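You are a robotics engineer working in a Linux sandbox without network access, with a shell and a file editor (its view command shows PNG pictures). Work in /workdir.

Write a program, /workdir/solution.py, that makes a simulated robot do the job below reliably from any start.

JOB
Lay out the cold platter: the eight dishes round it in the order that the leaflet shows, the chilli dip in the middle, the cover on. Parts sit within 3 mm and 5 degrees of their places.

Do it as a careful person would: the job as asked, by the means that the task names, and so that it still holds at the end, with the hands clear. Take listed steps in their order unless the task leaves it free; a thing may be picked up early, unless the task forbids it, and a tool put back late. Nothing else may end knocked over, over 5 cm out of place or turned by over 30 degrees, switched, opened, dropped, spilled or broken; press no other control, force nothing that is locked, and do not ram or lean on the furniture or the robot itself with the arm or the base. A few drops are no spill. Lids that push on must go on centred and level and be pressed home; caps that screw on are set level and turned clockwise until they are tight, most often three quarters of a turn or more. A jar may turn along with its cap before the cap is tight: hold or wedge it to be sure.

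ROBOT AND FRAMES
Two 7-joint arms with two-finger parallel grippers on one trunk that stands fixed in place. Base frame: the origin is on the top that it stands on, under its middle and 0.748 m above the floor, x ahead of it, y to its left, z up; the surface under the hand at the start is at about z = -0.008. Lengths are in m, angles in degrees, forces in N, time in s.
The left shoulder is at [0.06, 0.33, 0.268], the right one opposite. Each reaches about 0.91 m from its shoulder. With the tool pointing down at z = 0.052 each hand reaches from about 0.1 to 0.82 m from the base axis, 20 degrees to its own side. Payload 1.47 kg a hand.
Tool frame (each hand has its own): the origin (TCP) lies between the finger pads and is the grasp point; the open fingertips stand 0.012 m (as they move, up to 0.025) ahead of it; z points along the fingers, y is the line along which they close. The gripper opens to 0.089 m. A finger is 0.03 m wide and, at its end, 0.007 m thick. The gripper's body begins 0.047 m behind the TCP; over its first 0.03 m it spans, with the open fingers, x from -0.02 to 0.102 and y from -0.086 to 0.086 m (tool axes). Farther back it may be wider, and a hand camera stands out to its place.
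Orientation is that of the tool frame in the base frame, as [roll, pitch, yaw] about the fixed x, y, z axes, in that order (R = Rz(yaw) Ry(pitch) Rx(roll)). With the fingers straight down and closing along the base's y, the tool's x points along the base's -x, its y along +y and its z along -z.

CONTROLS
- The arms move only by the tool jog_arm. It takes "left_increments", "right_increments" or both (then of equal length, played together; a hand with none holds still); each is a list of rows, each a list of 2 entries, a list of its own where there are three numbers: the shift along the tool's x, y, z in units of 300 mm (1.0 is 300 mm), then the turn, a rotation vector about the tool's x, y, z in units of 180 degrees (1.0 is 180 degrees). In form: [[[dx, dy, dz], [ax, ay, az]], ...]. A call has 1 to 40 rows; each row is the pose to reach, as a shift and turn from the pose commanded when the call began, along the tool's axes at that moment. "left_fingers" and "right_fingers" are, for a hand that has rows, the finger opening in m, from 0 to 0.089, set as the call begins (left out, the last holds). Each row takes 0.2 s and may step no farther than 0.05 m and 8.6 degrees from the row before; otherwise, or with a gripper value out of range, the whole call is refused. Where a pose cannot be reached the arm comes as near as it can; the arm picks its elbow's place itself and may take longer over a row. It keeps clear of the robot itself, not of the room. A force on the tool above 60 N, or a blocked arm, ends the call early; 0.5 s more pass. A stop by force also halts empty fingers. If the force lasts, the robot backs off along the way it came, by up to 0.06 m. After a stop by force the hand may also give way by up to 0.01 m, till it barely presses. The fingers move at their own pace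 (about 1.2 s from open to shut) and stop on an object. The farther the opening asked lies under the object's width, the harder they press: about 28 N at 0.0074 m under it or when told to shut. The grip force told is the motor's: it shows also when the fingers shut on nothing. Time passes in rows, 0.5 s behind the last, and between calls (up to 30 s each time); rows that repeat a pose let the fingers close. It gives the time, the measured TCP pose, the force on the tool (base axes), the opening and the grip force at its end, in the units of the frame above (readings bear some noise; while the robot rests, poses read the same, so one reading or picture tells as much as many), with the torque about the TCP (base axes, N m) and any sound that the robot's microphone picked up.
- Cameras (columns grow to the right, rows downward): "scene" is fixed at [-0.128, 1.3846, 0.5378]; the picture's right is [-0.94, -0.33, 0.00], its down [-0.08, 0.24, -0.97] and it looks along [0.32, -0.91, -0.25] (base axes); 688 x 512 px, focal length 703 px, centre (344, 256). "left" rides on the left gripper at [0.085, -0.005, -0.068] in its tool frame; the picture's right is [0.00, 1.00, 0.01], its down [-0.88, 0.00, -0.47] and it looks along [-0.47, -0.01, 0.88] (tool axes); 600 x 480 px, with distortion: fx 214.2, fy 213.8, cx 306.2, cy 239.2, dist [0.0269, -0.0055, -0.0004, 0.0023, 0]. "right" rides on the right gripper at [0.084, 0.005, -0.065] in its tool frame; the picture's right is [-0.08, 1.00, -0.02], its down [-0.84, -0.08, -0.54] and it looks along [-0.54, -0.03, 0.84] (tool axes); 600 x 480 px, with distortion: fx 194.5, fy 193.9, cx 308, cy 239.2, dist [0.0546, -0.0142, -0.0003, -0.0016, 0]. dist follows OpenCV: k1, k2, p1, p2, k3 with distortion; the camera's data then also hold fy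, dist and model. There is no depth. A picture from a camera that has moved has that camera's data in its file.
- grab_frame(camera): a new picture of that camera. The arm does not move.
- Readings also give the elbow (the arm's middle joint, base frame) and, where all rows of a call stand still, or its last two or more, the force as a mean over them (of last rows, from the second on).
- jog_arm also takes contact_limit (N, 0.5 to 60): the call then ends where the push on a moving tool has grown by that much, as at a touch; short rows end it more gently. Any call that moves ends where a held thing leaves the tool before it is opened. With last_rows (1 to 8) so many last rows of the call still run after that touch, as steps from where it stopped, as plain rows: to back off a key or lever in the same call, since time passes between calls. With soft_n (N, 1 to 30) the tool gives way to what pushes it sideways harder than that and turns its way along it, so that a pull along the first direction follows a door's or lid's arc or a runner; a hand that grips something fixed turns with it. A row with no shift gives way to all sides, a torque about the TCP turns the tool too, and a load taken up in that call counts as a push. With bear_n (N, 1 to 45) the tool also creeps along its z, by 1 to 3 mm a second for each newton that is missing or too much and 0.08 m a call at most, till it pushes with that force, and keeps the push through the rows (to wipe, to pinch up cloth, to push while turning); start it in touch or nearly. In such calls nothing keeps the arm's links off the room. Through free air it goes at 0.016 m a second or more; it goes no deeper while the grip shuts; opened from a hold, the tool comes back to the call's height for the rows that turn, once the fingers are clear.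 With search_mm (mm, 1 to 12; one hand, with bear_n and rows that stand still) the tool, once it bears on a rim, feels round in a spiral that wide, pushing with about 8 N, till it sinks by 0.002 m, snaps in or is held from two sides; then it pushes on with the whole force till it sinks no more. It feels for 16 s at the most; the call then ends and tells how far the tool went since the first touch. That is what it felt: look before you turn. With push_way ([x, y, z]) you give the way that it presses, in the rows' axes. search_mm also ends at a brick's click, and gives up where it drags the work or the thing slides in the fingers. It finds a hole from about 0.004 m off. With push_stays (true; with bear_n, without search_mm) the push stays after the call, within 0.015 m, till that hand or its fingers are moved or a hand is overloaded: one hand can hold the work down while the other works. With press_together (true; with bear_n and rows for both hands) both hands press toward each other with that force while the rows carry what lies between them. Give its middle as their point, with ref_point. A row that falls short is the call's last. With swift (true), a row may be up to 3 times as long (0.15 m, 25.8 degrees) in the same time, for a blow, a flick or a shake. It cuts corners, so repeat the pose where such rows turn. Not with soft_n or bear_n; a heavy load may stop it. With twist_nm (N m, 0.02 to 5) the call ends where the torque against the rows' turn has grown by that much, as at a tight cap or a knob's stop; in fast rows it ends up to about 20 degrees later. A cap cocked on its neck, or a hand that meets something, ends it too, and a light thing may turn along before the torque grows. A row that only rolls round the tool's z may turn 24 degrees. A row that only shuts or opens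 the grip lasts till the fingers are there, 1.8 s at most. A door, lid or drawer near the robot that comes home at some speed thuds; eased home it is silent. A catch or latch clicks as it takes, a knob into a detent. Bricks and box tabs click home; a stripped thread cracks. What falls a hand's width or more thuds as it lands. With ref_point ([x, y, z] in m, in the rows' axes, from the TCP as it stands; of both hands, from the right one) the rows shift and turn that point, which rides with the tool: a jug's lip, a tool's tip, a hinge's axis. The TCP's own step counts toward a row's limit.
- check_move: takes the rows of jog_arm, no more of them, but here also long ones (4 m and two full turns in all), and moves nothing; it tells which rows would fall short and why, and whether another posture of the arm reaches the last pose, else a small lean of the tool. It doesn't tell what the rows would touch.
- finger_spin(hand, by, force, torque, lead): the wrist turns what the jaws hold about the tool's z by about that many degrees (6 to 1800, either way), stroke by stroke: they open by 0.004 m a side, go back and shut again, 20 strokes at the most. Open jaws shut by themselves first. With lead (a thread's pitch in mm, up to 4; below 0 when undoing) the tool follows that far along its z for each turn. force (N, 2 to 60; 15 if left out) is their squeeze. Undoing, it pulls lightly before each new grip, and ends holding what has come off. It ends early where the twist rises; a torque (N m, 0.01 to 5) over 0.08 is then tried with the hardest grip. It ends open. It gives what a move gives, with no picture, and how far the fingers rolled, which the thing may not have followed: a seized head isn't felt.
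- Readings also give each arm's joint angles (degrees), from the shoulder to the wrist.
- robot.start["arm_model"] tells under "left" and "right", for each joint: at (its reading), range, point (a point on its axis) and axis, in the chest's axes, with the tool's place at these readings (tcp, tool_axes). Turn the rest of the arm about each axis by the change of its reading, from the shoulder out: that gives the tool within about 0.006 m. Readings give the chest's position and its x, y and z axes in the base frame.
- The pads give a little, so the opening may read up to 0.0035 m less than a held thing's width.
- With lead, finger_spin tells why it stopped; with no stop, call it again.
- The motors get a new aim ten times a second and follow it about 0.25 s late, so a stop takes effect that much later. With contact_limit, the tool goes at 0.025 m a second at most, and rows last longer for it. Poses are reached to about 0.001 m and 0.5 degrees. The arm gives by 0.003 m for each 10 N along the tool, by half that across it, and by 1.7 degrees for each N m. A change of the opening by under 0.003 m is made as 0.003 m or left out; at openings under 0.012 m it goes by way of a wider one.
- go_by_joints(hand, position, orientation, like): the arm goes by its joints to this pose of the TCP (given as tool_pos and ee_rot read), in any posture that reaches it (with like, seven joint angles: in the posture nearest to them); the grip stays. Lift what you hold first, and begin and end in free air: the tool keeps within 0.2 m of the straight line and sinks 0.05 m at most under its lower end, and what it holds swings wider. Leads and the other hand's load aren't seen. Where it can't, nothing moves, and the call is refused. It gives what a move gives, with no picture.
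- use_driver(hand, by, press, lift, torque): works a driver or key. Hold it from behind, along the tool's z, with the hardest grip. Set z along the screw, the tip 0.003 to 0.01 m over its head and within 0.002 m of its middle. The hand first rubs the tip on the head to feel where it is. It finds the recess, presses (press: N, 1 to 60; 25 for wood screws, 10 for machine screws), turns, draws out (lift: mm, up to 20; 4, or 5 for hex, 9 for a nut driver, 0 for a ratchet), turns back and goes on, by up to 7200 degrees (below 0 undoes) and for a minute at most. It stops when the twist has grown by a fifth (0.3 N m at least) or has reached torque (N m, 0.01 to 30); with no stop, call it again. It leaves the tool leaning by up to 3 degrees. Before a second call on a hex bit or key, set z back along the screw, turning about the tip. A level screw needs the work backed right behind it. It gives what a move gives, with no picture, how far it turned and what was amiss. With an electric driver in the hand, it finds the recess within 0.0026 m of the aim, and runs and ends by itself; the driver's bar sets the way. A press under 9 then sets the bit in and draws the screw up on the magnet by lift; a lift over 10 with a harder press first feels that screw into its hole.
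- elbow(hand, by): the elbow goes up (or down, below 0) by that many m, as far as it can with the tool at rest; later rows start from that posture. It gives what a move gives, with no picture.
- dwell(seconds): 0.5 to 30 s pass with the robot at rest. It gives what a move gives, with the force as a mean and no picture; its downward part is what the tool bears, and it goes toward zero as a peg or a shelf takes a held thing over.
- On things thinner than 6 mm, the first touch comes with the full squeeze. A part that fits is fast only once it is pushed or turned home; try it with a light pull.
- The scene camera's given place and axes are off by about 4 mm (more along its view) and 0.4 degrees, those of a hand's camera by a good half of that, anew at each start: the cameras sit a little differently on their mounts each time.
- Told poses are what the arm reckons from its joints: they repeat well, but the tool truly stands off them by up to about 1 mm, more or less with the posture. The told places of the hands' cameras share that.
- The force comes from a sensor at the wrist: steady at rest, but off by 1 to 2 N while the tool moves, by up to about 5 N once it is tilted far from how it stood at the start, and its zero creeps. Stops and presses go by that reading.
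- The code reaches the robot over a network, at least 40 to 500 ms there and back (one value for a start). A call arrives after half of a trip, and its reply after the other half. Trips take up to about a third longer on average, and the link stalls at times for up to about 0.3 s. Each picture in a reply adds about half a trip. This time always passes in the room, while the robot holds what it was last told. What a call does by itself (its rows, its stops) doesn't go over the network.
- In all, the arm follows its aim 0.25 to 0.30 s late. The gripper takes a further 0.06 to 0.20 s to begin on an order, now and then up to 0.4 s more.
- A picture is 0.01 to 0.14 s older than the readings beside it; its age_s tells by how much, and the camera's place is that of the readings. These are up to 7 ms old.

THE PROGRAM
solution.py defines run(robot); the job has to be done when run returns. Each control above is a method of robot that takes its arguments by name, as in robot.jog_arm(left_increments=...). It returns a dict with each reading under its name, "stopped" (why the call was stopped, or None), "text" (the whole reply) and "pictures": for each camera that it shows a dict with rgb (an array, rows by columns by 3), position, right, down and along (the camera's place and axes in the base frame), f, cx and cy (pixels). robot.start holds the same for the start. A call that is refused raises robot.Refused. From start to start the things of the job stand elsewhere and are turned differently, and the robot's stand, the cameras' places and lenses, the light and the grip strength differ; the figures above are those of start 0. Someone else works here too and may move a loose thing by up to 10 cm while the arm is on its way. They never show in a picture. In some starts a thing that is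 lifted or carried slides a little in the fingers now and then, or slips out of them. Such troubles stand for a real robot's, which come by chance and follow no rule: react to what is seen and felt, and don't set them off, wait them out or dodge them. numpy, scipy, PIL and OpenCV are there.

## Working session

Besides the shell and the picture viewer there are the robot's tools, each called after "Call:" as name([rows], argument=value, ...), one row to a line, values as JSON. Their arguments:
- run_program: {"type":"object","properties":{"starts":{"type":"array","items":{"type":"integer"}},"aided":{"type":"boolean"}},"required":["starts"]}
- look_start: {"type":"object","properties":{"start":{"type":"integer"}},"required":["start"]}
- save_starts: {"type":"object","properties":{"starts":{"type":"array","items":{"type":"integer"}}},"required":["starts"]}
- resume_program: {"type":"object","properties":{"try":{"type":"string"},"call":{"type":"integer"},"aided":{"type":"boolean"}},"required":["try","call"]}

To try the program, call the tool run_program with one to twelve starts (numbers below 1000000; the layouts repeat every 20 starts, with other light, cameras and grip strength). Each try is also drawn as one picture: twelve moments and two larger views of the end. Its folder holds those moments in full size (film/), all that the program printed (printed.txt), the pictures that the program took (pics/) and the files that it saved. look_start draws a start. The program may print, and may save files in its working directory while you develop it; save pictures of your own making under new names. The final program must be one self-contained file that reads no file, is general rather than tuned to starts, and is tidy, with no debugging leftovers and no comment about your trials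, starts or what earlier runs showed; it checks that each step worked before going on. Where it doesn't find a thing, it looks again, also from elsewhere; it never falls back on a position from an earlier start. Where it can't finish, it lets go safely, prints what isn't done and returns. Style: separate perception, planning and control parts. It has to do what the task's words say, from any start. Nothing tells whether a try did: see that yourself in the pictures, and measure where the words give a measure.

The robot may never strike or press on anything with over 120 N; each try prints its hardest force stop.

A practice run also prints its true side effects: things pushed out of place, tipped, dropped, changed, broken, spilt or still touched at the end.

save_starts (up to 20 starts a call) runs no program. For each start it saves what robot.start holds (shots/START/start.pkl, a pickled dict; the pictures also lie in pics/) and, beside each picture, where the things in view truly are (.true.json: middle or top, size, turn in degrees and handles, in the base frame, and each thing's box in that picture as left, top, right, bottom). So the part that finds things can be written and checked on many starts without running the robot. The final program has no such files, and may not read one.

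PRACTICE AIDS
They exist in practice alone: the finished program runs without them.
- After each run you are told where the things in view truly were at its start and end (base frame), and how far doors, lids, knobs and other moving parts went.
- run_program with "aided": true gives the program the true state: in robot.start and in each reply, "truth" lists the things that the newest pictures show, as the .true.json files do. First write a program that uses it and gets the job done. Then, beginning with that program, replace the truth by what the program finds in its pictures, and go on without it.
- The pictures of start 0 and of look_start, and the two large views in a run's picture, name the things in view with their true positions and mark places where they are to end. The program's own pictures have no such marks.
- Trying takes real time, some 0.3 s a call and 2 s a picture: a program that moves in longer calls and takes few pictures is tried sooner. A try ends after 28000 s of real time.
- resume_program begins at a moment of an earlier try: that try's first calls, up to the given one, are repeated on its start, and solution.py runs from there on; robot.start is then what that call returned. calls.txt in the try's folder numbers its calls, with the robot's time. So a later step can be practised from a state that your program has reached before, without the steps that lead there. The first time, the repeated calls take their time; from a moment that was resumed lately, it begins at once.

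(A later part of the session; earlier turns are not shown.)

```bash
cd /workdir && cat src/c1_view.py src/c2_find.py
```

```text
# =============================================================================
# Perception: pictures, and fitting a shape's lines to them
# =============================================================================

CHANNELS = {
    "white": lambda rgb: rgb.min(axis=2),
    "dark": lambda rgb: -rgb.min(axis=2),
    "gold": lambda rgb: rgb[..., 1] - rgb[..., 2],
    "blue": lambda rgb: rgb[..., 2] - 0.75 * rgb[..., 1] - 0.25 * rgb[..., 0],
}
PROFILE_STEP = 0.5      # pixels between the samples across a line
THINNEST_LINE = 1.1     # blur leaves no line with a half width under this many pixels


class View:
    """A hand camera's picture, with the tool's pose and the part that the gripper hides."""

    def __init__(self, picture, mount, opening, correction):
        rgb = cv2.GaussianBlur(np.asarray(picture["rgb"], np.float32), (0, 0), 0.6)
        bright = rgb.min(axis=2) >= np.percentile(rgb.min(axis=2), 75)
        self.rgb = rgb / np.maximum(np.median(rgb[bright], axis=0), 1.0).astype(np.float32)
        self.size = np.array(rgb.shape[1::-1])
        self.focal = np.array([picture["f"], picture.get("fy", picture["f"])])
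        self.centre = np.array([picture["cx"], picture["cy"]])
        self.distortion = np.array(picture.get("dist", np.zeros(5)), float)
        self.told = self.camera_pose(picture)
        self.tool = self.told @ inverse(mount)
        self.opening = opening
        self._channels = {}
        self.correct(correction)

    @staticmethod
    def camera_pose(picture):
        pose = make_pose(picture["position"])
        axes = np.column_stack([picture["right"], picture["down"], picture["along"]])
        pose[:3, :3] = Rotation.from_matrix(axes).as_matrix()
        return pose

    def correct(self, correction):
        """Take the camera's true place on its mount into account."""
        self.pose = self.told @ correction
        self.eye = self.pose[:3, 3]
        self.gripper = self.silhouette([apply(self.tool, part) for part in gripper_parts(self.opening)])

    def project(self, points, pose=None):
        pose = self.pose if pose is None else pose
        local = (points - pose[:3, 3]) @ pose[:3, :3]
        depth = np.maximum(local[..., 2], 1e-3)
        x, y = local[..., 0] / depth, local[..., 1] / depth
        k1, k2, p1, p2, k3 = self.distortion
        r2 = x * x + y * y
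        corner = np.sum((self.size / 2 / self.focal) ** 2)
        inside, r2 = r2 < corner, np.minimum(r2, corner)
        gain = 1 + r2 * (k1 + r2 * (k2 + r2 * k3))
        u = x * gain + inside * (2 * p1 * x * y + p2 * (r2 + 2 * x * x))
        v = y * gain + inside * (2 * p2 * x * y + p1 * (r2 + 2 * y * y))
        return np.stack([u, v], axis=-1) * self.focal + self.centre

    def on_plane(self, pixels, height):
        """Where the rays of pixels meet a level plane; rays that miss it end far away."""
        matrix = np.array([[self.focal[0], 0, self.centre[0]], [0, self.focal[1], self.centre[1]], [0, 0, 1]])
        flat = cv2.undistortPoints(np.array(pixels, float).reshape(-1, 1, 2), matrix, self.distortion)[:, 0]
        rays = np.column_stack([flat, np.ones(len(flat))]) @ self.pose[:3, :3].T
        return self.eye + rays * ((self.eye[2] - height) / np.maximum(-rays[:, 2:], 1e-3))

    def silhouette(self, bodies):
        """Mask of the pixels that convex bodies, given by their points, cover."""
        mask = np.zeros(self.size[::-1], np.uint8)
        for points in bodies:
            pixels = np.clip(self.project(points), -5000, 5000).round().astype(np.int32)
            cv2.fillConvexPoly(mask, cv2.convexHull(pixels), 1)
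        return cv2.dilate(mask, np.ones((3, 3), np.uint8))

    def shows(self, pixels, hidden=None):
        """Which pixels lie in the picture and outside a mask (the gripper's if none is given)."""
        hidden = self.gripper if hidden is None else hidden
        inside = np.all((pixels >= 2) & (pixels < self.size - 3), axis=-1)
        index = np.clip(pixels, 0, self.size - 1).round().astype(int)
        return inside & (hidden[index[..., 1], index[..., 0]] == 0)

    def channel(self, name):
        if name not in self._channels:
            self._channels[name] = np.ascontiguousarray(CHANNELS[name](self.rgb))
        return self._channels[name]

    def pixels_per_metre(self, point):
        return self.focal[0] / max((point - self.eye) @ self.pose[:3, 2], 0.05)


def sample(image, pixels):
    """An image's values at a two-dimensional array of pixels."""
    return cv2.remap(image, pixels.astype(np.float32), None, cv2.INTER_LINEAR, borderMode=cv2.BORDER_REPLICATE)


@dataclass
class Edges:
    """Places on a shape where a view should show an edge, and the edge strength across each."""
    view: View
    points: np.ndarray      # in the shape's frame
    pixels: np.ndarray
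    normals: np.ndarray
    sides: np.ndarray       # which edge of a stripe each place is; 0 on a border
    weights: np.ndarray
    strength: np.ndarray    # one row for each place, centred on it

    def offsets(self, pose, camera=None):
        """How far along their normals the places lie with the shape at a pose."""
        return np.sum((self.view.project(apply(pose, self.points), camera) - self.pixels) * self.normals, axis=1)

    def peaks(self, around, window):
        """Offset and strength of the strongest edge near each given offset."""
        count = self.strength.shape[1]
        offsets = (np.arange(count) - count // 2) * PROFILE_STEP
        before, here, after = self.strength[:, :-2], self.strength[:, 1:-1], self.strength[:, 2:]
        near = np.abs(offsets[1:-1] - np.reshape(around, (-1, 1))) <= window
        heights = np.where(near & (here > before) & (here >= after), np.maximum(here, 0), 0)
        at = np.arange(len(here)), heights.argmax(axis=1)
        bend = np.minimum(before[at] - 2 * here[at] + after[at], -1e-6)
        fraction = np.clip((before[at] - after[at]) / (2 * bend), -1, 1)
        return offsets[1:-1][at[1]] + fraction * PROFILE_STEP, heights[at]


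def probe(view, line, pose, reach, hidden=None):
    """Measure the edges of a line up to reach pixels aside; None if it is out of sight."""
    points = apply(pose, line.points)
    across, along = line.across @ pose[:3, :3].T, line.along @ pose[:3, :3].T
    pixels = view.project(points)
    seen = view.shows(pixels, hidden)
    if seen.sum() < 2:
        return None
    normals = unit(view.project(points + 1e-4 * along) - pixels)[:, ::-1] * (1, -1)
    stretch = np.sum((view.project(points + 1e-4 * across) - pixels) * normals, axis=1) / 1e-4
    normals *= np.where(stretch < 0, -1, 1)[:, None]
    half = np.maximum(np.abs(stretch) * line.width / 2, THINNEST_LINE) * (line.width > 0)
    # Where a rim's wall is in sight, the edge between the two is faint.
    facing = np.clip(np.sum(unit(view.eye - points) * across, axis=1) / 0.3, -1, 1) * line.walled
    steps = np.arange(-int(reach / PROFILE_STEP) - 2, int(reach / PROFILE_STEP) + 3) * PROFILE_STEP
    sides = (1, -1) if line.width else (1,)
    strength, weights = [], []
    for side in sides:
        offsets = side * half[seen, None] + steps
        profile = sample(view.channel(line.channel), pixels[seen, None] + offsets[..., None] * normals[seen, None])
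        fall = side * (profile[:, :-4] - profile[:, 4:])
        strength.append(np.maximum(fall / (np.abs(fall) + line.contrast), -0.2))
        weights.append(1 - 0.6 * side * facing[seen])
    repeated = (np.tile(values[seen], (len(sides), 1)) for values in (line.points, pixels, normals))
    return Edges(view, *repeated, np.repeat(sides, seen.sum()) * (line.width > 0), np.concatenate(weights),
                 np.vstack(strength))


@dataclass
class Fit:
    pose: np.ndarray
    score: float = 0.0      # mean edge strength on the lines in sight, up to 1
    shares: tuple = (0.0,)  # of the lines, that each view has in sight

    def good_views(self):
        return sum(share > 0.6 for share in self.shares)


def best_step(strength, weights, slopes):
    """The step, in units of the search's spread, that puts the most places on edges."""
    random = np.random.default_rng(0)
    rows, middle = np.arange(len(strength)), strength.shape[1] // 2
    best = np.zeros((1, slopes.shape[1]))
    for width in (1.0, 0.4, 0.15):
        slack = int(0.3 * width * np.median(np.linalg.norm(slopes, axis=1)) / PROFILE_STEP)
        widened = cv2.dilate(strength, np.ones((1, 2 * slack + 1), np.uint8))
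        steps = np.repeat(best, 1200 // len(best), axis=0)
        steps = np.vstack([best, steps + random.uniform(-width, width, steps.shape)])
        columns = np.clip((steps @ slopes.T / PROFILE_STEP).round().astype(int) + middle, 0, 2 * middle)
        scores = widened[rows, columns] @ weights / weights.sum() - 0.01 * np.sum(steps ** 2, axis=1)
        best = np.vstack([steps[np.argsort(-scores)[:11]], np.zeros(slopes.shape[1])])
    return best[0]


def shape_edges(view, shape, pose, reach, blockers=()):
    """The edges of a shape's lines in a view, and the share of the lines that is in sight."""
    front = view.gripper | view.silhouette(blockers)
    found, expected = [], 0
    for line in shape.lines(apply(inverse(pose), view.eye)):
        hidden = front | view.silhouette([apply(pose, body) for body in line.behind]) if line.behind else front
        found.append(probe(view, line, pose, reach, hidden))
        expected += len(line.points) * (2 if line.width else 1)
    found = [edges for edges in found if edges]
    return found, sum(len(edges.points) for edges in found) / max(expected, 1)


def fit_pose(views, shape, pose, spread, blockers=(), axes=None):
    """Move a pose so that a shape's lines lie on the edges in the views.

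    spread holds how far the pose may be off: three shifts along and three turns about the axes (the pose's
    own if none are given), the turns round the shape's top. blockers are convex bodies in front of the shape.
    """
    axes = pose[:3, :3] if axes is None else axes
    spread = np.array(spread, float) * (1, 1, 1, 1, 1, not shape.round)
    free = np.flatnonzero(spread)

    def moved(start, step):
        change = np.zeros(6)
        change[free] = step * spread[free]
        return shifted(turned_about(start, apply(start, shape.top), axes @ change[3:]), axes @ change[:3])

    fit = Fit(pose)
    for share in (1.0, 0.3, 0.0, 0.0):
        scale = max(view.pixels_per_metre(apply(pose, shape.top)) for view in views)
        reach = 4 + 1.5 * share * scale * (spread[:3].max() + shape.radius * np.radians(spread[3:].max()))
        found, shares = zip(*(shape_edges(view, shape, pose, reach, blockers) for view in views))
        found = sum(found, [])
        if max(shares) < 0.15:
            return Fit(pose)
        # A step's last entry is the width that blur adds to the stripes.
        nudged = [moved(pose, 1e-3 * step) for step in np.eye(len(free))]
        slopes = [np.column_stack([edges.offsets(other) / 1e-3 for other in nudged] + [0.3 * edges.sides])
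                  for edges in found]
        all_slopes = np.vstack(slopes)
        weights = np.concatenate([edges.weights for edges in found])
        step = np.zeros(len(free) + 1)
        if share:
            strength = np.vstack([edges.strength for edges in found])
            step[:-1] = share * best_step(strength, weights, share * all_slopes[:, :-1])
        offsets, heights = np.hstack([edges.peaks(slope @ step, 2.0) for edges, slope in zip(found, slopes)])
        for tolerance in (1.5, 0.9, 0.6, 0.6):
            trust = weights * heights ** 2 / (1 + ((all_slopes @ step - offsets) / tolerance) ** 2)
            weighted = all_slopes.T * trust
            step = np.linalg.solve(weighted @ all_slopes + 0.5 * np.eye(len(step)), weighted @ offsets)
        pose = moved(pose, step[:-1])
        agreement = heights * np.exp(-0.5 * ((all_slopes @ step - offsets) / (0.6 + 0.0003 * scale)) ** 2)
        fit = Fit(pose, float(np.average(agreement, weights=weights)), shares)
    return fit


def fit_held(view, shape, pose):
    """Fit a piece between the fingers, which don't hide it and which keep it from moving sideways."""
    view, shape = copy.copy(view), copy.copy(shape)
    view.gripper, shape.held = np.zeros_like(view.gripper), True
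    axes = view.tool[:3, :3]
    fits = [fit_pose([view], shape, pose, (0.003, 0.0012, 0.002, 0.7, 2, 1.5), axes=axes)]
    for aside, pitch in grid((-0.007, 0, 0.007), (-7, 0, 7)):
        slid = shifted(turned_about(pose, apply(pose, shape.top), pitch * axes[:, 1]), axes @ (aside, 0, 0.003))
        fits.append(fit_pose([view], shape, slid, (0.005, 0.0015, 0.005, 1, 5, 2), axes=axes))
    return max(fits, key=lambda fit: fit.score + 0.01 * (fit is fits[0]))



# =============================================================================
# Perception: finding things
# =============================================================================

SCAN_STEP = 0.002       # between the places that a scan tries
SCAN_LAYER = 0.004      # between the planes that it looks at
SCAN_DIRECTIONS = 16


def line_responses(view, line, plane, hidden, slack):
    """For each direction, a map of how much a level plane's points look like the line running that way."""
    pixels = view.project(plane)
    image, shown = sample(view.channel(line.channel), pixels), view.shows(pixels, hidden)
    falls = []
    for x, y, _ in circle((line.width / 2 + 0.002) / (SCAN_STEP / 2), 0, SCAN_DIRECTIONS):
        beside = cv2.warpAffine(image, np.array([[1, 0, -y], [0, 1, -x]]), image.shape, borderMode=cv2.BORDER_REPLICATE)
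        falls.append((image - beside) / (np.abs(image - beside) + line.contrast) * shown)
    if line.width:
        falls = [(fall + falls[index - SCAN_DIRECTIONS // 2]) / 2 for index, fall in enumerate(falls)]
    kernel = np.ones((2 * slack + 1, 2 * slack + 1), np.uint8)
    return [(100 * cv2.dilate(fall, kernel)[::2, ::2]).astype(np.int16) for fall in falls]


def scan(view, shape, poses, reach, count, blockers=(), slack=1):
    """Slide each of the poses, which lie at one place, over the table; give those that suit the view best."""
    centre = apply(poses[0], shape.middle)
    margin, size = int(shape.radius / SCAN_STEP) + 8, 2 * int(reach / SCAN_STEP) + 1
    axis = (np.arange(2 * (size + 2 * margin)) / 2 - margin - size // 2) * SCAN_STEP
    plane = grid(axis + centre[0], axis + centre[1], [0]).reshape(len(axis), len(axis), 3)
    ray = (centre - view.eye) / (centre - view.eye)[2]
    first_layer, responses = apply(poses[0], shape.top)[2], {}
    best, chosen = np.zeros((size, size), np.float32), np.zeros((size, size), int)
    for index, pose in enumerate(poses):
        total, places = np.zeros((size, size), np.int16), 1
        for line in shape.scan_lines(apply(inverse(pose), view.eye)):
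            line = line.moved(pose)
            layers = ((line.points[:, 2] - first_layer) / SCAN_LAYER).round() * SCAN_LAYER + first_layer
            flat = line.points + np.outer(layers - line.points[:, 2], ray) - centre
            along = line.along - np.outer(line.along[:, 2], ray)
            directions = ((np.arctan2(-along[:, 0], along[:, 1])) * SCAN_DIRECTIONS / (2 * np.pi)).round().astype(int)
            cells = (flat[:, :2] / SCAN_STEP).round().astype(int).clip(-margin, margin) + margin
            for (x, y), layer, direction in zip(cells.tolist(), layers.tolist(), directions.tolist()):
                kind = line.channel, line.width, layer
                if kind not in responses:
                    hidden = view.gripper | view.silhouette(blockers)
                    responses[kind] = line_responses(view, line, plane + UP * layer, hidden, slack)
                total += responses[kind][direction][x:x + size, y:y + size]
            places += len(cells)
        scores = total * np.float32(0.01 / places)
        chosen[scores > best] = index
        np.maximum(best, scores, out=best)
    fits = []
    for _ in range(count):
        x, y = np.unravel_index(best.argmax(), best.shape)
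        slide = np.array([x - size // 2, y - size // 2, 0]) * SCAN_STEP
        fits.append(Fit(shifted(poses[chosen[x, y]], slide), float(best[x, y])))
        cv2.circle(best, (int(y), int(x)), 7, -1.0, -1)
    return fits


def dark_spots(view, sizes, count):
    """Pixels at the middles of the darkest round patches, for each of the given sizes in pixels."""
    darkness = -np.log(view.channel("white") + 0.05)
    spots = []
    for size in sizes:
        depth = cv2.GaussianBlur(darkness, (0, 0), size / 3) - cv2.GaussianBlur(darkness, (0, 0), size / 1.5)
        peaks = (depth == cv2.dilate(depth, np.ones((size, size), np.uint8))) & (view.gripper == 0)
        rows, columns = np.nonzero(peaks)
        spots.append(np.column_stack([columns, rows])[np.argsort(-depth[peaks])[:count]])
    return np.vstack(spots)


def best_of(fits):
    return max(fits, key=lambda fit: fit.score * min(max(fit.shares) / 0.5, 1.0), default=Fit(np.eye(4)))


def find_bare_platter(view, centre, reach):
    """The empty platter, whose size isn't known yet: one of unit scale floats at the height that makes up for it."""
    platter, fits = Platter(1.0), []
    for scale in np.linspace(0.88, 1.12, 7):
        floating = centre + (view.eye - centre) * (1 - 1 / scale)
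        fits += scan(view, platter, [level_pose(floating, yaw) for yaw in platter.yaws], reach, 1)
    fits.sort(key=lambda fit: -fit.score)
    return best_of(fit_pose([view], platter, fit.pose, (0.005, 0.005, 0.012, 0.5, 0.5, 3)) for fit in fits[:2])


def find_leaflet(view, table):
    """The leaflet, by the pattern of its dark pictures on the white sheet."""
    leaflet = Leaflet()
    ink = np.array([leaflet.on_picture(picture, circle(0.7, 0, 10)) for picture in leaflet.PICTURES])
    paper = np.array([leaflet.on_picture(picture, circle(1.3, 0, 10)) for picture in leaflet.PICTURES])
    spots = view.on_plane(dark_spots(view, (12, 20, 34, 56), 15), table + leaflet.top[2])
    spots = spots[np.linalg.norm(spots - view.eye, axis=1) < 0.8]
    brightness = np.log(cv2.GaussianBlur(view.channel("white"), (0, 0), 1.0) + 0.05)
    guesses = []
    for spot, yaw, picture in itertools.product(spots, leaflet.yaws, ink[:2].mean(axis=1)):
        pose = level_pose(spot, yaw) @ make_pose(-picture)
        if unit(view.eye - spot) @ (pose @ leaflet.SHEET)[:3, 2] > 0.25:
            inner, outer = view.project(apply(pose, ink)), view.project(apply(pose, paper))
            contrast = np.clip(sample(brightness, outer) - sample(brightness, inner), -0.6, 0.6)
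            guesses.append((np.mean(contrast * view.shows(inner) * view.shows(outer)), pose))
    guesses.sort(key=lambda guess: -guess[0])
    return best_of(fit_pose([view], leaflet, pose, (0.012, 0.012, 0.003, 0, 0, 4)) for _, pose in guesses[:4])


def find_standing(views, shape, centres, reach, count, least):
    """Up to count pieces of a shape that stand about level, near one of the centres and at about its height."""
    fits = []
    for view, centre in itertools.product(views, centres):
        for guess in scan(view, shape, [level_pose(centre, yaw) for yaw in shape.yaws], reach, 2 * count + 2):
            known = any(level_distance(guess.pose, fit.pose) < 0.02 and fit.score > 0.65 for fit in fits)
            if guess.score > 0.35 and not known:
                near = fit_pose([view], shape, guess.pose, (0.005, 0.005, 0.008, 7, 7, 5))
                if near.score > least:
                    fits.append(fit_pose(views, shape, near.pose, (0.003, 0.003, 0.005, 5, 5, 2)))
    lowest, apart = min(centre[2] for centre in centres) - 0.014, []
    for fit in sorted(fits, key=lambda fit: -fit.score):
        sound = fit.score > least and fit.good_views() >= min(len(views), 2) and fit.pose[2, 3] > lowest
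        if sound and all(np.linalg.norm(fit.pose[:3, 3] - other.pose[:3, 3]) > 0.025 for other in apart):
            apart.append(fit)
    return apart[:count]


def find_tipped(views, shape, centre, reach, blockers):
    """A piece that leans or lies on its side near a centre."""
    poses = []
    for tilt, way, yaw in itertools.product(range(18, 100, 18), range(0, 360, 20), shape.yaws[::3]):
        pose = make_pose(centre, tilt * heading(way)) @ level_pose(-shape.middle, yaw)
        poses.append(shifted(pose, UP * (centre[2] - apply(pose, shape.body)[:, 2].min())))
    fits = [fit_pose([view], shape, guess.pose, (0.006, 0.006, 0.008, 12, 12, 10))
            for view in views for guess in scan(view, shape, poses, reach, 6, blockers, slack=2)]
    fits.sort(key=lambda fit: -fit.score * fit.shares[0])
    return best_of(fit_pose(views, shape, fit.pose, (0.005, 0.005, 0.008, 8, 8, 4)) for fit in fits[:6])


def calibrate(views, fits, table=None, scale=None):
    """A camera's true place on its mount, from its views of the bare platter and a unit platter's fits in them.

    Gives the camera's correction, the platter's pose and scale (unless they are given) and the misfit in pixels.
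    """
    marks, yaw = [], yaw_of(fits[0].pose)
    for view, fit in zip(views, fits):
        pose = fit.pose @ level_pose((0, 0, 0), 45 * round(wrap(yaw - yaw_of(fit.pose)) / 45))
        marks += [(edges, *edges.peaks(0, 2)) for edges in shape_edges(view, Platter(1.0), pose, 4)[0]]
    place = np.mean([fit.pose[:3, 3] for fit in fits], axis=0)

    def unpack(x):
        pose = level_pose(place + 0.05 * x[6:9], yaw + 10 * x[9])
        return (make_pose(x[:3] * (0.001, 0.001, 0.0025), 0.125 * x[3:6]),
                pose if table is None else at_height(pose, table), scale or 1 + 0.3 * x[10])

    def residuals(x):
        correction, pose, size = unpack(x)
        sized = pose @ np.diag([size, size, size, 1])
        return np.concatenate([(edges.offsets(sized, edges.view.told @ correction) - offsets) * heights
                               for edges, offsets, heights in marks] + [x])

    result = least_squares(residuals, least_squares(residuals, np.zeros(11)).x, loss="soft_l1", f_scale=0.3)
    return *unpack(result.x), float(np.percentile(np.abs(result.fun), 92))
```

```bash
cd /workdir && cat src/c3_scene.py src/d_planning.py
```

```text
# =============================================================================
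# Perception: telling the foods apart, and keeping track of the things on the table
# =============================================================================

FOODS = {
    "roast pork": (0.80, 0.21, 0.19), "cucumber": (0.28, 0.57, 0.18), "tofu": (0.98, 0.97, 0.92),
    "carrot": (1.00, 0.55, 0.27), "black fungus": (0.22, 0.20, 0.18), "pickled radish": (0.90, 0.78, 0.20),
    "peanut": (0.58, 0.31, 0.14), "red cabbage": (0.50, 0.21, 0.49),
}
LEAFLET_FIT, FAIR_FIT, CLEAR_FIT = 0.35, 0.42, 0.5      # scores from which a fit is believed


def colour_at(views, points):
    colours = []
    for view in views:
        pixels = view.project(points)
        colours.append(sample(view.rgb, pixels[None])[0][view.shows(pixels)])
    colours = np.vstack(colours)
    return np.median(colours, axis=0) + 0.01 if len(colours) else np.ones(3)


def food_colour(views, dish, pose):
    """The colour of what a dish holds, against its white rim."""
    return colour_at(views, apply(pose, dish.food)) / colour_at(views, apply(pose, dish.rim.points))


def colour_gaps(colours, others):
    """How unlike each of the colours is to each of the others: mostly by hue, a little by brightness."""
    def traits(rgb):
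        rgb = np.array(list(rgb))
        value = rgb.max(axis=1, keepdims=True)
        chroma = rgb @ [[1, 0], [-0.5, 0.866], [-0.5, -0.866]] / value
        return np.hstack([chroma / np.hypot(np.linalg.norm(chroma, axis=1, keepdims=True), 0.25), 0.35 * np.log(value)])

    return np.sum((traits(colours)[:, None] - traits(others)) ** 2, axis=2)


def name_foods(colours):
    """The names of the eight foods, in the order of their colours; None if these aren't the eight."""
    gaps = colour_gaps(colours, FOODS.values())
    rows, columns = linear_sum_assignment(gaps)
    return [list(FOODS)[column] for column in columns] if gaps[rows, columns].mean() < 0.3 else None


def read_order(view, leaflet):
    """The foods on the leaflet's picture from above, clockwise from its top; None if the view doesn't show them."""
    angles, radii = grid(np.linspace(-12, 12, 7), np.linspace(0.52, 0.8, 7)).T
    patches = [heading(90 - 45 * index + angles) * radii[:, None] for index in range(8)] + [circle(1.25, 0, 30)]
    *foods, paper = [apply(leaflet.pose, leaflet.shape.on_picture(Leaflet.PLAN, patch)) for patch in patches]
    if not view.shows(view.project(np.vstack(foods))).all():
        return None
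    return name_foods([colour_at([view], points) / colour_at([view], paper) for points in foods])


@dataclass(eq=False)
class Thing:
    name: str
    shape: Shape
    pose: np.ndarray = None     # where it was last seen
    home: np.ndarray = None     # where its middle was at first
    colour: np.ndarray = None
    seat: np.ndarray = None     # its place, in the platter's frame
    seated: bool = False
    least_room: float = 0.002   # that a finger needs beside it

    def body(self):
        return apply(self.pose, self.shape.body)

    def middle(self):
        return apply(self.pose, self.shape.middle)


class Scene:
    """What is known about the things on the table."""

    def __init__(self):
        self.table = 0.0
        self.leaflet = Thing("leaflet", Leaflet())
        self.platter = Thing("platter", Platter(1.0))
        self.order = []
        self.dishes = []
        self.set_scale(1.0)

    def set_scale(self, scale):
        self.dish = Dish(scale)
        self.platter.shape = Platter(scale)
        self.pot = Thing("chilli dip", Pot(scale), seat=self.platter.shape.centre_seat)
        self.cover = Thing("cover", Cover(scale), seat=self.platter.shape.centre_seat)

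    def pieces(self):
        """All that goes onto the platter, in the order of the steps."""
        return self.dishes + [self.pot, self.cover]

    def obstacles(self, piece):
        """Points on the surfaces of the other things."""
        return np.vstack([apply(thing.pose, thing.shape.surface) for thing in self.pieces() + [self.platter]
                          if thing is not piece])

    def neighbours(self, piece):
        """The pieces that stand within a finger's room of a piece, the nearest first."""
        gaps = {other: level_distance(other.pose, piece.pose) - other.shape.radius - piece.shape.radius
                for other in self.pieces() if other is not piece}
        return [other for other in sorted(gaps, key=gaps.get) if gaps[other] < 0.02]

    def on_table(self, point, height=0.0):
        return np.array([point[0], point[1], self.table + height])

    def in_seat(self, piece):
        error = inverse(self.platter.pose @ piece.seat) @ piece.pose
        shift = apply(error, piece.shape.top) - piece.shape.top
        return (np.hypot(*shift[:2]) < 0.0025 and abs(shift[2]) < 0.003 and tilt_of(error) < 3.5
                and (piece.shape.round or abs(yaw_of(error)) < 3.5))

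    def track_platter(self, views, blockers=()):
        """Find the platter, with the pieces that sit in it, where it was or else round about."""
        shape, pose = self.platter.shape, at_height(self.platter.pose, self.table)
        riders = [piece for piece in self.pieces() if piece.seated]
        shape.load = [(piece.shape, piece.seat) for piece in riders if piece is not self.cover]
        spread = (0.005, 0.005, 0.0006, 0, 0, 2)
        fit = fit_pose(views, shape, pose, spread, blockers)
        if fit.score < CLEAR_FIT:
            poses = [pose @ level_pose((0, 0, 0), yaw) for yaw in shape.yaws]
            fit = best_of([fit] + [fit_pose(views, shape, guess.pose, spread, blockers)
                                   for view in views for guess in scan(view, shape, poses, 0.14, 3, blockers)])
        found = fit.score > FAIR_FIT and max(fit.shares) > 0.2
        if found:
            for thing in riders + [self.platter]:
                thing.pose = fit.pose @ inverse(self.platter.pose) @ thing.pose
        return found

    def track(self, piece, views, shift=0.003, turn=2):
        """Find a piece close to where it was."""
        fit = fit_pose(views, piece.shape, piece.pose, (shift, shift, 0.004, turn, turn, turn))
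        found = fit.score > FAIR_FIT and fit.good_views() >= min(len(views), 2)
        if found:
            piece.pose = fit.pose
        return found

    def confirm(self, piece, views):
        """Whether the views show a piece in its seat."""
        return self.track(piece, views) and self.in_seat(piece)

    def take_stock(self, views, centre):
        """Find and name the dishes; tell the middle of those in sight, if any are."""
        fits = find_standing(views, self.dish, [self.on_table(centre, 0.004)], 0.26, len(FOODS), CLEAR_FIT)
        if len(fits) == len(FOODS):
            colours = [food_colour(views, self.dish, fit.pose) for fit in fits]
            self.dishes = [Thing(name, self.dish, fit.pose, colour=colour)
                           for name, fit, colour in zip(name_foods(colours) or (), fits, colours)]
        return np.mean([fit.pose[:3, 3] for fit in fits], axis=0) if fits else None

    def find_single(self, piece, views, centre, heights=(0.004,)):
        """Find the pot or the cover near a centre."""
        fits = find_standing(views, piece.shape, [self.on_table(centre, z) for z in heights], 0.22, 1, FAIR_FIT)
        if fits:
            piece.pose = fits[0].pose
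        return bool(fits)

    def find_dishes(self, views, centre, heights):
        """Find the known dishes near a centre, and tell which they are."""
        centres = [self.on_table(centre, z) for z in heights]
        fits = find_standing(views, self.dish, centres, 0.18, len(FOODS), FAIR_FIT)
        if not fits:
            return []
        gaps = colour_gaps([food_colour(views, self.dish, fit.pose) for fit in fits],
                           [dish.colour for dish in self.dishes])
        gaps += [[min(level_distance(fit.pose, dish.pose), 0.05) + 0.2 * (1 - fit.score) for dish in self.dishes]
                 for fit in fits]
        pairs = [(fits[row], self.dishes[column]) for row, column in zip(*linear_sum_assignment(gaps.clip(max=0.4)))
                 if gaps[row, column] < 0.4]
        for fit, dish in pairs:
            dish.pose = fit.pose
        return [dish for _, dish in pairs]

    def find_again(self, piece, views, centre):
        """Bring all that lies round a centre up to date, and tell whether a piece is among it."""
        heights = (0.004, 0.02, 0.035)
        if level_distance(make_pose(centre), self.platter.pose) < 0.25:
            self.track_platter(views)
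        found = self.find_dishes(views, centre, heights)
        for single in {self.pot, piece} - set(self.dishes):
            if self.find_single(single, views, centre, heights) or self.track(single, views):
                found.append(single)
        if piece not in found:
            blockers = [] if piece is self.cover else [thing.body() for thing in found]
            fit = find_tipped(views, piece.shape, self.on_table(centre, 0.005), 0.13, blockers)
            taken = any(np.linalg.norm(fit.pose[:3, 3] - thing.pose[:3, 3]) < 0.02
                        for thing in found if thing.shape is piece.shape)
            if taken or fit.score < FAIR_FIT:
                return False
            piece.pose = fit.pose
        piece.seated = self.in_seat(piece)
        return True

    def free_spots(self, piece, views, spots):
        """Those of the spots where the table or the tray looks bare, with room for a piece and the fingers."""
        room = piece.shape.radius + 0.025
        obstacles = self.obstacles(piece)[:, :2]
        patch = np.array([circle(r, 0, 24) for r in np.arange(0, piece.shape.radius + 0.012, 0.004)])
        free = []
        for spot in spots:
            if np.linalg.norm(obstacles - spot[:2], axis=1).min() > room:
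                for view in views:
                    pixels = view.project(spot + patch)
                    steps = np.abs(np.diff(np.log(sample(view.rgb, pixels) + 0.1), axis=0))
                    if view.shows(pixels).all() and steps.max() < 0.12:
                        free.append(spot)
                        break
        return free



# =============================================================================
# Planning
# =============================================================================

DOWN = make_pose(turn=(180, 0, 0))      # turns an upright frame into a tool that points down, and back
WRIST = np.array([0, 0, -0.247])        # in the tool frame, like the boxes that hold the palm and the camera
HAND_BOXES = (((-0.04, -0.08, -0.25), (0.04, 0.08, -0.047)), ((0.0, -0.045, -0.13), (0.12, 0.045, -0.047)))
HAND_POINTS = np.vstack([grid(*np.linspace(low, high, 4).T) for low, high in HAND_BOXES] + gripper_parts(0.089))
WIDEST_OPENING = 0.089
MOST_LEAN = 50.0        # of the tool from the vertical
CARRY_CLEARANCE = 0.012


def pointing_down(position, yaw):
    return level_pose(position, yaw) @ DOWN


@dataclass(frozen=True)
class Arm:
    """What an arm can reach with its elbow up."""
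    name: str
    shoulder: tuple     # projected onto the base's plane

    def side(self):
        return np.sign(self.shoulder[1])

    def radius(self, point):
        return float(np.hypot(*(point - self.shoulder)[:2]))

    def bearing(self, point):
        return azimuth(point - self.shoulder)

    def other_shoulder(self):
        return np.multiply(self.shoulder, (1, -1, 1))

    def twist(self, tool):
        """The tool's turn from the middle of the last joint's range."""
        return wrap(yaw_of(tool @ DOWN) - self.bearing(apply(tool, WRIST)))

    def tool_at(self, bearing, radius, height, twist):
        return pointing_down(self.shoulder + radius * heading(bearing) + UP * height, bearing + twist)

    def posture(self, tool):
        """Rough joint angles for a tool pose."""
        first, last = -self.side() * self.bearing(tool[:3, 3]), self.side() * self.twist(tool)
        return [float(angle) for angle in (first, -20, 0, 135, 0, 65, last)]

    def strain(self, tool):
        """How awkward a tool pose is; infinite if it is out of reach."""
        wrist = apply(tool, WRIST)
        radius, other_base = self.radius(wrist), np.hypot(*(wrist - self.other_shoulder())[:2])
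        if not 0.185 < radius < 0.71 or other_base < 0.18:
            return np.inf
        own_base = np.linalg.norm((apply(tool, HAND_POINTS) - self.shoulder)[:, :2], axis=1).min()
        excesses = ((abs(self.twist(tool)) - 110) / 35, (0.225 - radius) / 0.012, (radius - 0.67) / 0.03,
                    (0.09 - own_base) / 0.006, (0.22 - other_base) / 0.02)
        return float(np.sum(np.maximum(excesses, 0))) + abs(self.twist(tool)) / 1000


def hits_leaflet(scene, points, margin=0.015):
    if scene.leaflet.pose is None:
        return False
    local, faces = apply(inverse(scene.leaflet.pose), points), scene.leaflet.shape.faces
    return bool(np.any(np.all(local @ faces[:, :3].T + faces[:, 3] < margin, axis=1)))


def view_pose(arm, mount, scene, eye, yaw):
    """A pose in easy reach that brings the camera close to the given place and turn."""
    bearing = arm.bearing(eye)
    tool = pointing_down(eye, bearing + np.clip(wrap(yaw - bearing), -125, 125)) @ make_pose(-mount[:3, 3])
    place = tool[:3, 3]
    away = (place - arm.other_shoulder()) * (1, 1, 0)
    place = place + unit(away) * max(0.25 - np.linalg.norm(away), 0)
    radius = np.clip(arm.radius(place), 0.25, 0.68 - 0.35 * place[2])
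    tool = arm.tool_at(arm.bearing(place), radius, place[2], np.clip(arm.twist(tool), -125, 125))
    while hits_leaflet(scene, apply(tool, HAND_POINTS), 0.03):
        tool = shifted(tool, UP * 0.02)
    return tool


def line_to(start, end, step):
    """Evenly spaced poses from one to another."""
    shift, turn = end[:3, 3] - start[:3, 3], turn_of(inverse(start) @ end)
    count = int(max(np.linalg.norm(shift) / step, np.linalg.norm(turn) / 7.5)) + 1
    return [shifted(start, share * shift) @ make_pose(turn=share * turn) for share in np.arange(1, count + 1) / count]


def sweep(arm, start, twist, end, pull):
    """Poses from one to another that keep off the arm's base and turn the last joint within its range.

    twist is that at the start, not wrapped; pull draws the middle of the way toward the shoulder.
    """
    ends = np.array([start[:3, 3], end[:3, 3]])
    yaws = [yaw_of(pose @ DOWN) for pose in (start, end)]
    leans = np.array([turn_of(level_pose((0, 0, 0), -yaw) @ pose @ DOWN) for pose, yaw in zip((start, end), yaws)])
    change = wrap(arm.twist(end) - twist)
    if abs(twist + change) > 185 and abs(change) > 20:
        change = arm.twist(end) - twist
    turn = change + wrap(yaws[1] - yaws[0] - change)
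    nearest = min(0.27, *map(arm.radius, ends))

    def pose_at(share):
        place = (1 - share, share) @ ends
        radius = max(arm.radius(place) - pull * np.sin(np.pi * share), nearest)
        place = arm.shoulder + radius * heading(arm.bearing(place)) + UP * place[2]
        return level_pose(place, yaws[0] + share * turn) @ make_pose(turn=(1 - share, share) @ leans) @ DOWN

    places = [pose_at(share)[:3, 3] for share in np.linspace(0, 1, 13)]
    length = 12 * np.linalg.norm(np.diff(places, axis=0), axis=1).max()
    count = int(max(length / 0.04, (abs(turn) + np.linalg.norm(leans[1] - leans[0])) / 7.8)) + 1
    return [pose_at(share) for share in np.arange(1, count + 1) / count]


def route(arm, scene, start, twist, end, height, load=np.zeros((0, 3))):
    """Poses that rise to a height, and go across to above the end, clear of the leaflet."""
    points = np.vstack([HAND_POINTS, load])
    for rise, pull in itertools.product(np.arange(0, 0.3, 0.03), (0, 0.04, 0.08)):
        first, last = (at_height(pose, max(pose[2, 3], height + rise)) for pose in (start, end))
        across = sweep(arm, first, twist, last, pull)
        if not any(hits_leaflet(scene, apply(pose, points), 0.008) for pose in across[:-1]):
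            break
    return (line_to(start, first, 0.04) if first[2, 3] > start[2, 3] + 0.002 else []) + across


def carry_height(arm, scene, piece, start, end, load):
    """The tool's height at which a load, given in the tool frame, clears what stands along its way."""
    way = np.array([pose[:2, 3] for pose in [start] + sweep(arm, start, arm.twist(start), end, 0)])
    obstacles = scene.obstacles(piece)
    near = np.linalg.norm(obstacles[:, None, :2] - way, axis=2).min(axis=1) < piece.shape.radius + 0.03
    top = max(obstacles[near, 2].max(initial=-1), scene.table + 0.005 + scene.dish.height)
    return top + CARRY_CLEARANCE + max(pose[2, 3] - apply(pose, load)[:, 2].min() for pose in (start, end))


def finger_room(scene, tool, width, obstacles):
    """How far each finger can open from a grip; not at all if the hand doesn't fit there."""
    lowest = apply(tool, np.vstack(gripper_parts(width) + [HAND_POINTS]))[:, 2].min()
    local = apply(inverse(tool), obstacles)
    if (lowest < scene.table + 0.007 or hits_leaflet(scene, apply(tool, HAND_POINTS), 0)
            or any(np.all((local > low) & (local < high), axis=1).any() for low, high in HAND_BOXES)):
        return np.zeros(2)
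    behind_tip = tip_reach(width) - local[:, 2]
    thickness = np.interp(behind_tip, (0.01, 0.0105, 0.04, 0.065), (0.007, 0.013, 0.017, 0.035))
    gaps = np.abs(local[:, 1]) - width / 2 - thickness
    lane = (np.abs(local[:, 0]) < 0.0165) & (behind_tip > -0.0015)
    return np.array([gaps[lane & (side * local[:, 1] > width / 2 - 0.002)].min(initial=1.0) for side in (1, -1)])


def obstacles_near(scene, piece):
    obstacles = scene.obstacles(piece)
    return obstacles[np.linalg.norm(obstacles - piece.middle(), axis=1) < 0.17]


@dataclass(eq=False)
class Grip:
    hold: Hold
    pitch: float        # of the tool about the line along which the fingers close; 0 is from the piece's top
    tool: np.ndarray    # in the piece's frame
    slack: np.ndarray   # between the piece and each finger before they close
    cost: float


def best_grip(scene, piece, hold, pitch, obstacles):
    """The firmest way to take a piece at a hold that the things round it leave room for, or None."""
    grips = []
    for higher, aside in itertools.product((0, 0.0025, 0.005), (0, 0.003, -0.003, 0.006, -0.006)):
        deeper = 0.01 * abs(np.sin(np.radians(pitch))) - higher - tip_reach(hold.width)
        tool = hold.frame @ DOWN @ make_pose(turn=(0, pitch, 0)) @ make_pose((aside, 0, deeper))
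        room = finger_room(scene, piece.pose @ tool, hold.width, obstacles)
        if room.min() > piece.least_room:
            slack = np.minimum(room / 2, min(0.006, (WIDEST_OPENING - hold.width) / 2))
            cramped = max(0.004 - slack.min(), 0) / 0.001 + higher / 0.004 + abs(aside) / 0.005
            leaning = tilt_of(piece.pose @ tool @ DOWN) / 25 + abs(pitch) / 30
            grips.append(Grip(hold, pitch, tool, slack, cramped + leaning + (not hold.seats)))
            if not cramped:
                break
    return min(grips, key=lambda grip: grip.cost, default=None)


def grips_on(scene, piece, holds, pitches):
    obstacles = obstacles_near(scene, piece)
    grips = [best_grip(scene, piece, hold, pitch, obstacles) for hold, pitch in itertools.product(holds, pitches)
             if tilt_of(piece.pose @ hold.frame @ make_pose(turn=(0, -pitch, 0))) < MOST_LEAN]
    return [grip for grip in grips if grip]


@dataclass(eq=False)
class Move:
    piece: Thing
    arm: Arm
    grip: Grip
    end: np.ndarray     # the piece's pose: in the platter's frame if the move seats it, else in the base frame
    seats: bool
    cost: float


def cheapest(moves):
    """The cheapest move of each arm and rough way of gripping, best first."""
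    kinds = {}
    for move in sorted((move for move in moves if np.isfinite(move.cost)), key=lambda move: move.cost):
        kinds.setdefault((move.arm, round(yaw_of(move.grip.hold.frame) / 90), move.grip.pitch), move)
    return list(kinds.values())


def seating_grips(scene, piece):
    return grips_on(scene, piece, [hold for hold in piece.shape.holds if hold.seats], [0])


def seating_moves(scene, arms, piece, seat, grips):
    """Moves that take a piece straight to a seat."""
    moves = []
    for grip, arm in itertools.product(grips, arms):
        cost = grip.cost + arm.strain(piece.pose @ grip.tool)
        # A round piece goes in with the fingers square to the dishes' flat ends.
        for yaw in np.arange(0, 360, 45) - yaw_of(grip.hold.frame) if piece.shape.round else [0]:
            end = seat @ level_pose((0, 0, 0), yaw)
            tool = scene.platter.pose @ end @ grip.tool
            if not hits_leaflet(scene, apply(tool, HAND_POINTS), 0):
                moves.append(Move(piece, arm, grip, end, True, cost + arm.strain(tool)))
    return cheapest(moves)


def spots_near(scene, piece):
    """Places round a piece's way to the platter."""
    way = np.linspace(scene.on_table(piece.home), scene.on_table(scene.platter.middle()), 9)
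    spots = way[4] + grid(np.arange(-0.4, 0.4, 0.02), np.arange(-0.4, 0.4, 0.02), [0])
    return spots[np.linalg.norm(spots[:, None] - way, axis=2).min(axis=1) < 0.22 - piece.shape.radius]


def aside_moves(scene, arms, piece, spots):
    """Moves that stand a piece on a free spot, upright and where an arm can take it on to its seat."""
    seating = [hold for hold in piece.shape.holds if hold.seats][::12 if piece.shape.round else 1]
    onward = [(arm, hold.frame @ DOWN) for arm, hold in itertools.product(arms, seating)]
    onward = [(arm, tool, arm.strain(scene.platter.pose @ piece.seat @ tool)) for arm, tool in onward]
    ends = [level_pose(spot, yaw) for spot in spots[::len(spots) // 16 + 1] for yaw in range(0, 360, 45)]
    later = [min(cost + arm.strain(end @ tool) for arm, tool, cost in onward) for end in ends]
    # The tool leans far only with its camera up; from a tilt of up to 40 degrees, a piece falls onto its base.
    grips = grips_on(scene, piece, piece.shape.holds, range(-45, 91, 15))
    moves = []
    for arm in arms:
        costs = {grip: grip.cost + arm.strain(piece.pose @ grip.tool) for grip in grips}
        for grip in sorted((grip for grip in grips if np.isfinite(costs[grip])), key=costs.get)[:5]:
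            tilt = grip.pitch - np.clip(grip.pitch, -15, MOST_LEAN)
            for end, onward_cost in zip(ends, later):
                end = end @ make_pose(turn=tilt * grip.hold.frame[:3, 1])
                end = shifted(end, UP * (scene.table - apply(end, piece.shape.body)[:, 2].min()))
                points = np.vstack([apply(grip.tool, HAND_POINTS), piece.shape.body])
                if not hits_leaflet(scene, apply(end, points), 0.03):
                    way = level_distance(end, piece.pose) / 0.2 + arm.strain(end @ grip.tool) + abs(tilt) / 10
                    moves.append(Move(piece, arm, grip, end, False, costs[grip] + way + onward_cost))
    return cheapest(moves)


def assign_pockets(scene, arms):
    """Give the dishes their pockets. These are all alike, so the ring begins where the arms reach best."""
    scene.dishes.sort(key=lambda dish: scene.order.index(dish.name))
    grips = [seating_grips(scene, dish) for dish in scene.dishes]

    def cost(first):
        options = [seating_moves(scene, arms, dish, scene.platter.shape.pocket(first + index), grips[index])
                   for index, dish in enumerate(scene.dishes)]
        return sum(min(moves[0].cost, 6) ** 2 if moves else 36 for moves in options)

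    first = min(range(len(scene.dishes)), key=cost)
    for index, dish in enumerate(scene.dishes):
        dish.seat = scene.platter.shape.pocket(first + index)
```

```bash
cd /workdir && cat src/e_control.py
```

```text
# =============================================================================
# Control
# =============================================================================

TOUCH_FORCE = 5.0
TRAVEL_HEIGHT = 0.125   # of an empty hand over the table


class Setback(Exception):
    """A step didn't work."""


class Slip(Setback):
    """A held piece left the fingers."""


class Hand:
    """One arm's controls and readings."""

    def __init__(self, robot, name):
        self.robot, self.name = robot, name
        self.read(robot.start)
        shoulder = np.add(robot.start["arm_model"][name]["point"][0], robot.start["chest position"])
        self.arm = Arm(name, tuple(shoulder * (1, 1, 0)))
        self.mount = inverse(self.tool) @ View.camera_pose(robot.start["pictures"][name])
        self.correction = np.eye(4)

    def call(self, control, **arguments):
        try:
            return control(**arguments)
        except self.robot.Refused as refusal:
            raise Setback(f"the {self.name} arm refused a move ({refusal})") from refusal

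    def read(self, reply):
        self.tool = make_pose(reply[f"{self.name}_tool_pos"])
        self.tool[:3, :3] = Rotation.from_euler("xyz", reply[f"{self.name}_ee_rot"], degrees=True).as_matrix()
        self.opening = reply[f"{self.name}_gripper_width"]
        self.joints = reply[f"{self.name}_joint angles"]
        self.stopped = reply["stopped"] or ""

    def twist(self):
        """The arm's twist, counted on past half a turn as the last joint has it."""
        joint = self.joints[6] * self.arm.side()
        return joint + wrap(self.arm.twist(self.tool) - joint)

    def elbow_is_up(self):
        return abs(self.joints[2]) < 35

    def is_at(self, pose):
        error = inverse(pose) @ self.tool
        return np.linalg.norm(error[:3, 3]) < 0.004 and np.linalg.norm(turn_of(error)) < 2.5

    def look(self):
        picture = self.robot.grab_frame(camera=self.name)["pictures"][self.name]
        return View(picture, self.mount, self.opening, self.correction)

    def rows(self, poses):
        steps = [inverse(self.tool) @ pose for pose in poses]
        return {f"{self.name}_increments": [[(step[:3, 3] / 0.3).tolist(), (turn_of(step) / 180).tolist()]
                                            for step in steps]}

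    def can_follow(self, poses):
        fewer = poses[::-(len(poses) // 40 + 1)][::-1]
        return "fall short" not in self.call(self.robot.check_move, **self.rows(fewer))["text"]

    def follow(self, poses, opening=None, **options):
        """Run through poses, and tell whether the last was reached."""
        if opening is not None:
            options[f"{self.name}_fingers"] = float(np.clip(opening, 0, WIDEST_OPENING))
        for first in range(0, len(poses), 40):
            part = poses[first:first + 40]
            self.read(self.call(self.robot.jog_arm, **self.rows(part), **options))
            if "left the tool" in self.stopped:
                raise Slip("it slipped out of the fingers")
            if self.stopped or not self.is_at(part[-1]):
                return False
        return True

    def go(self, pose, step=0.03, opening=None):
        return self.follow(line_to(self.tool, pose, step), opening)

    def feel_to(self, pose, step=0.003):
        """Go slowly to a pose, and tell whether a touch ended that."""
        self.follow(line_to(self.tool, pose, step), contact_limit=TOUCH_FORCE)
        return bool(self.stopped)

    def set_fingers(self, opening):
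        self.follow([self.tool], opening)

    def withdraw(self, opening):
        """Open the fingers a little and draw them back."""
        self.set_fingers(opening)
        self.go(self.tool @ make_pose((0, 0, -0.055)), 0.012)

    def swing(self, pose):
        """Go by the joints to a pose, and arrive with the elbow up."""
        orientation = Rotation.from_matrix(pose[:3, :3]).as_euler("xyz", degrees=True)
        self.read(self.call(self.robot.go_by_joints, hand=self.name, position=pose[:3, 3].tolist(),
                            orientation=orientation.tolist(), like=self.arm.posture(pose)))


class Pilot:
    """Steers both hands round the things on the table. One works while the other waits aside."""

    def __init__(self, robot, scene):
        self.scene = scene
        self.hands = {name: Hand(robot, name) for name in ("left", "right")}
        self.hand = self.hands["left"]
        self.arms = [hand.arm for hand in self.hands.values()]

    def travel(self, pose, opening=None):
        """Take the empty hand over everything to a pose."""
        hand = self.hand
        poses = route(hand.arm, self.scene, hand.tool, hand.twist(), pose, self.scene.table + TRAVEL_HEIGHT)
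        return hand.follow(poses + line_to(poses[-1], pose, 0.025), opening)

    def settle(self, bearing, radius, twist):
        """Bring the working arm's elbow up, in the free air near its shoulder."""
        hand, arm, place = self.hand, self.hand.arm, self.hand.tool[:3, 3]
        if place[2] < 0.24 or arm.radius(place) > 0.38:
            self.travel(arm.tool_at(np.clip(arm.bearing(place), -55, 55), 0.3, 0.25, np.clip(hand.twist(), -110, 110)))
        hand.swing(arm.tool_at(bearing, radius, 0.25, twist))

    def park(self):
        self.settle(80 * self.hand.arm.side(), 0.34, 0)

    def take(self, arm, pose):
        """Make an arm the working one, ready to go to a pose."""
        change = arm != self.hand.arm
        if change:
            self.park()
            self.hand = self.hands[arm.name]
        if change or not self.hand.elbow_is_up():
            self.settle(np.clip(arm.bearing(pose[:3, 3]), -55, 55), 0.3, np.clip(arm.twist(pose), -110, 110))

    def arm_for(self, point):
        """The arm that is better placed to look at a point."""
        return min(self.arms, key=lambda arm: abs(arm.radius(point) - 0.4) + 0.08 * (arm != self.hand.arm))

    def look_from(self, arm, eye, yaw):
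        pose = view_pose(arm, self.hands[arm.name].mount, self.scene, eye, yaw)
        self.take(arm, pose)
        self.travel(pose, WIDEST_OPENING)
        return self.hand.look()

    def look_round(self, centre, height=0.22, aside=0.07):
        """Views of a centre from three sides."""
        arm = self.arm_for(centre)
        yaws = arm.bearing(centre) + np.array([-110, 0, 110]) * (-1 if self.hand.twist() > 0 else 1)
        return [self.look_from(arm, self.scene.on_table(centre, height) + aside * heading(yaw), yaw) for yaw in yaws]

    def carry(self, piece, held, end):
        """Lift a held piece just clear of the others, take it to above where the tool is to end, and tell if it did."""
        hand, load = self.hand, apply(held, piece.shape.body)
        height = carry_height(hand.arm, self.scene, piece, hand.tool, end, load)
        if hand.tool[2, 3] < height - 0.002 and not hand.go(at_height(hand.tool, height), 0.015):
            return False
        return hand.follow(route(hand.arm, self.scene, hand.tool, hand.twist(), end, height, load))
```

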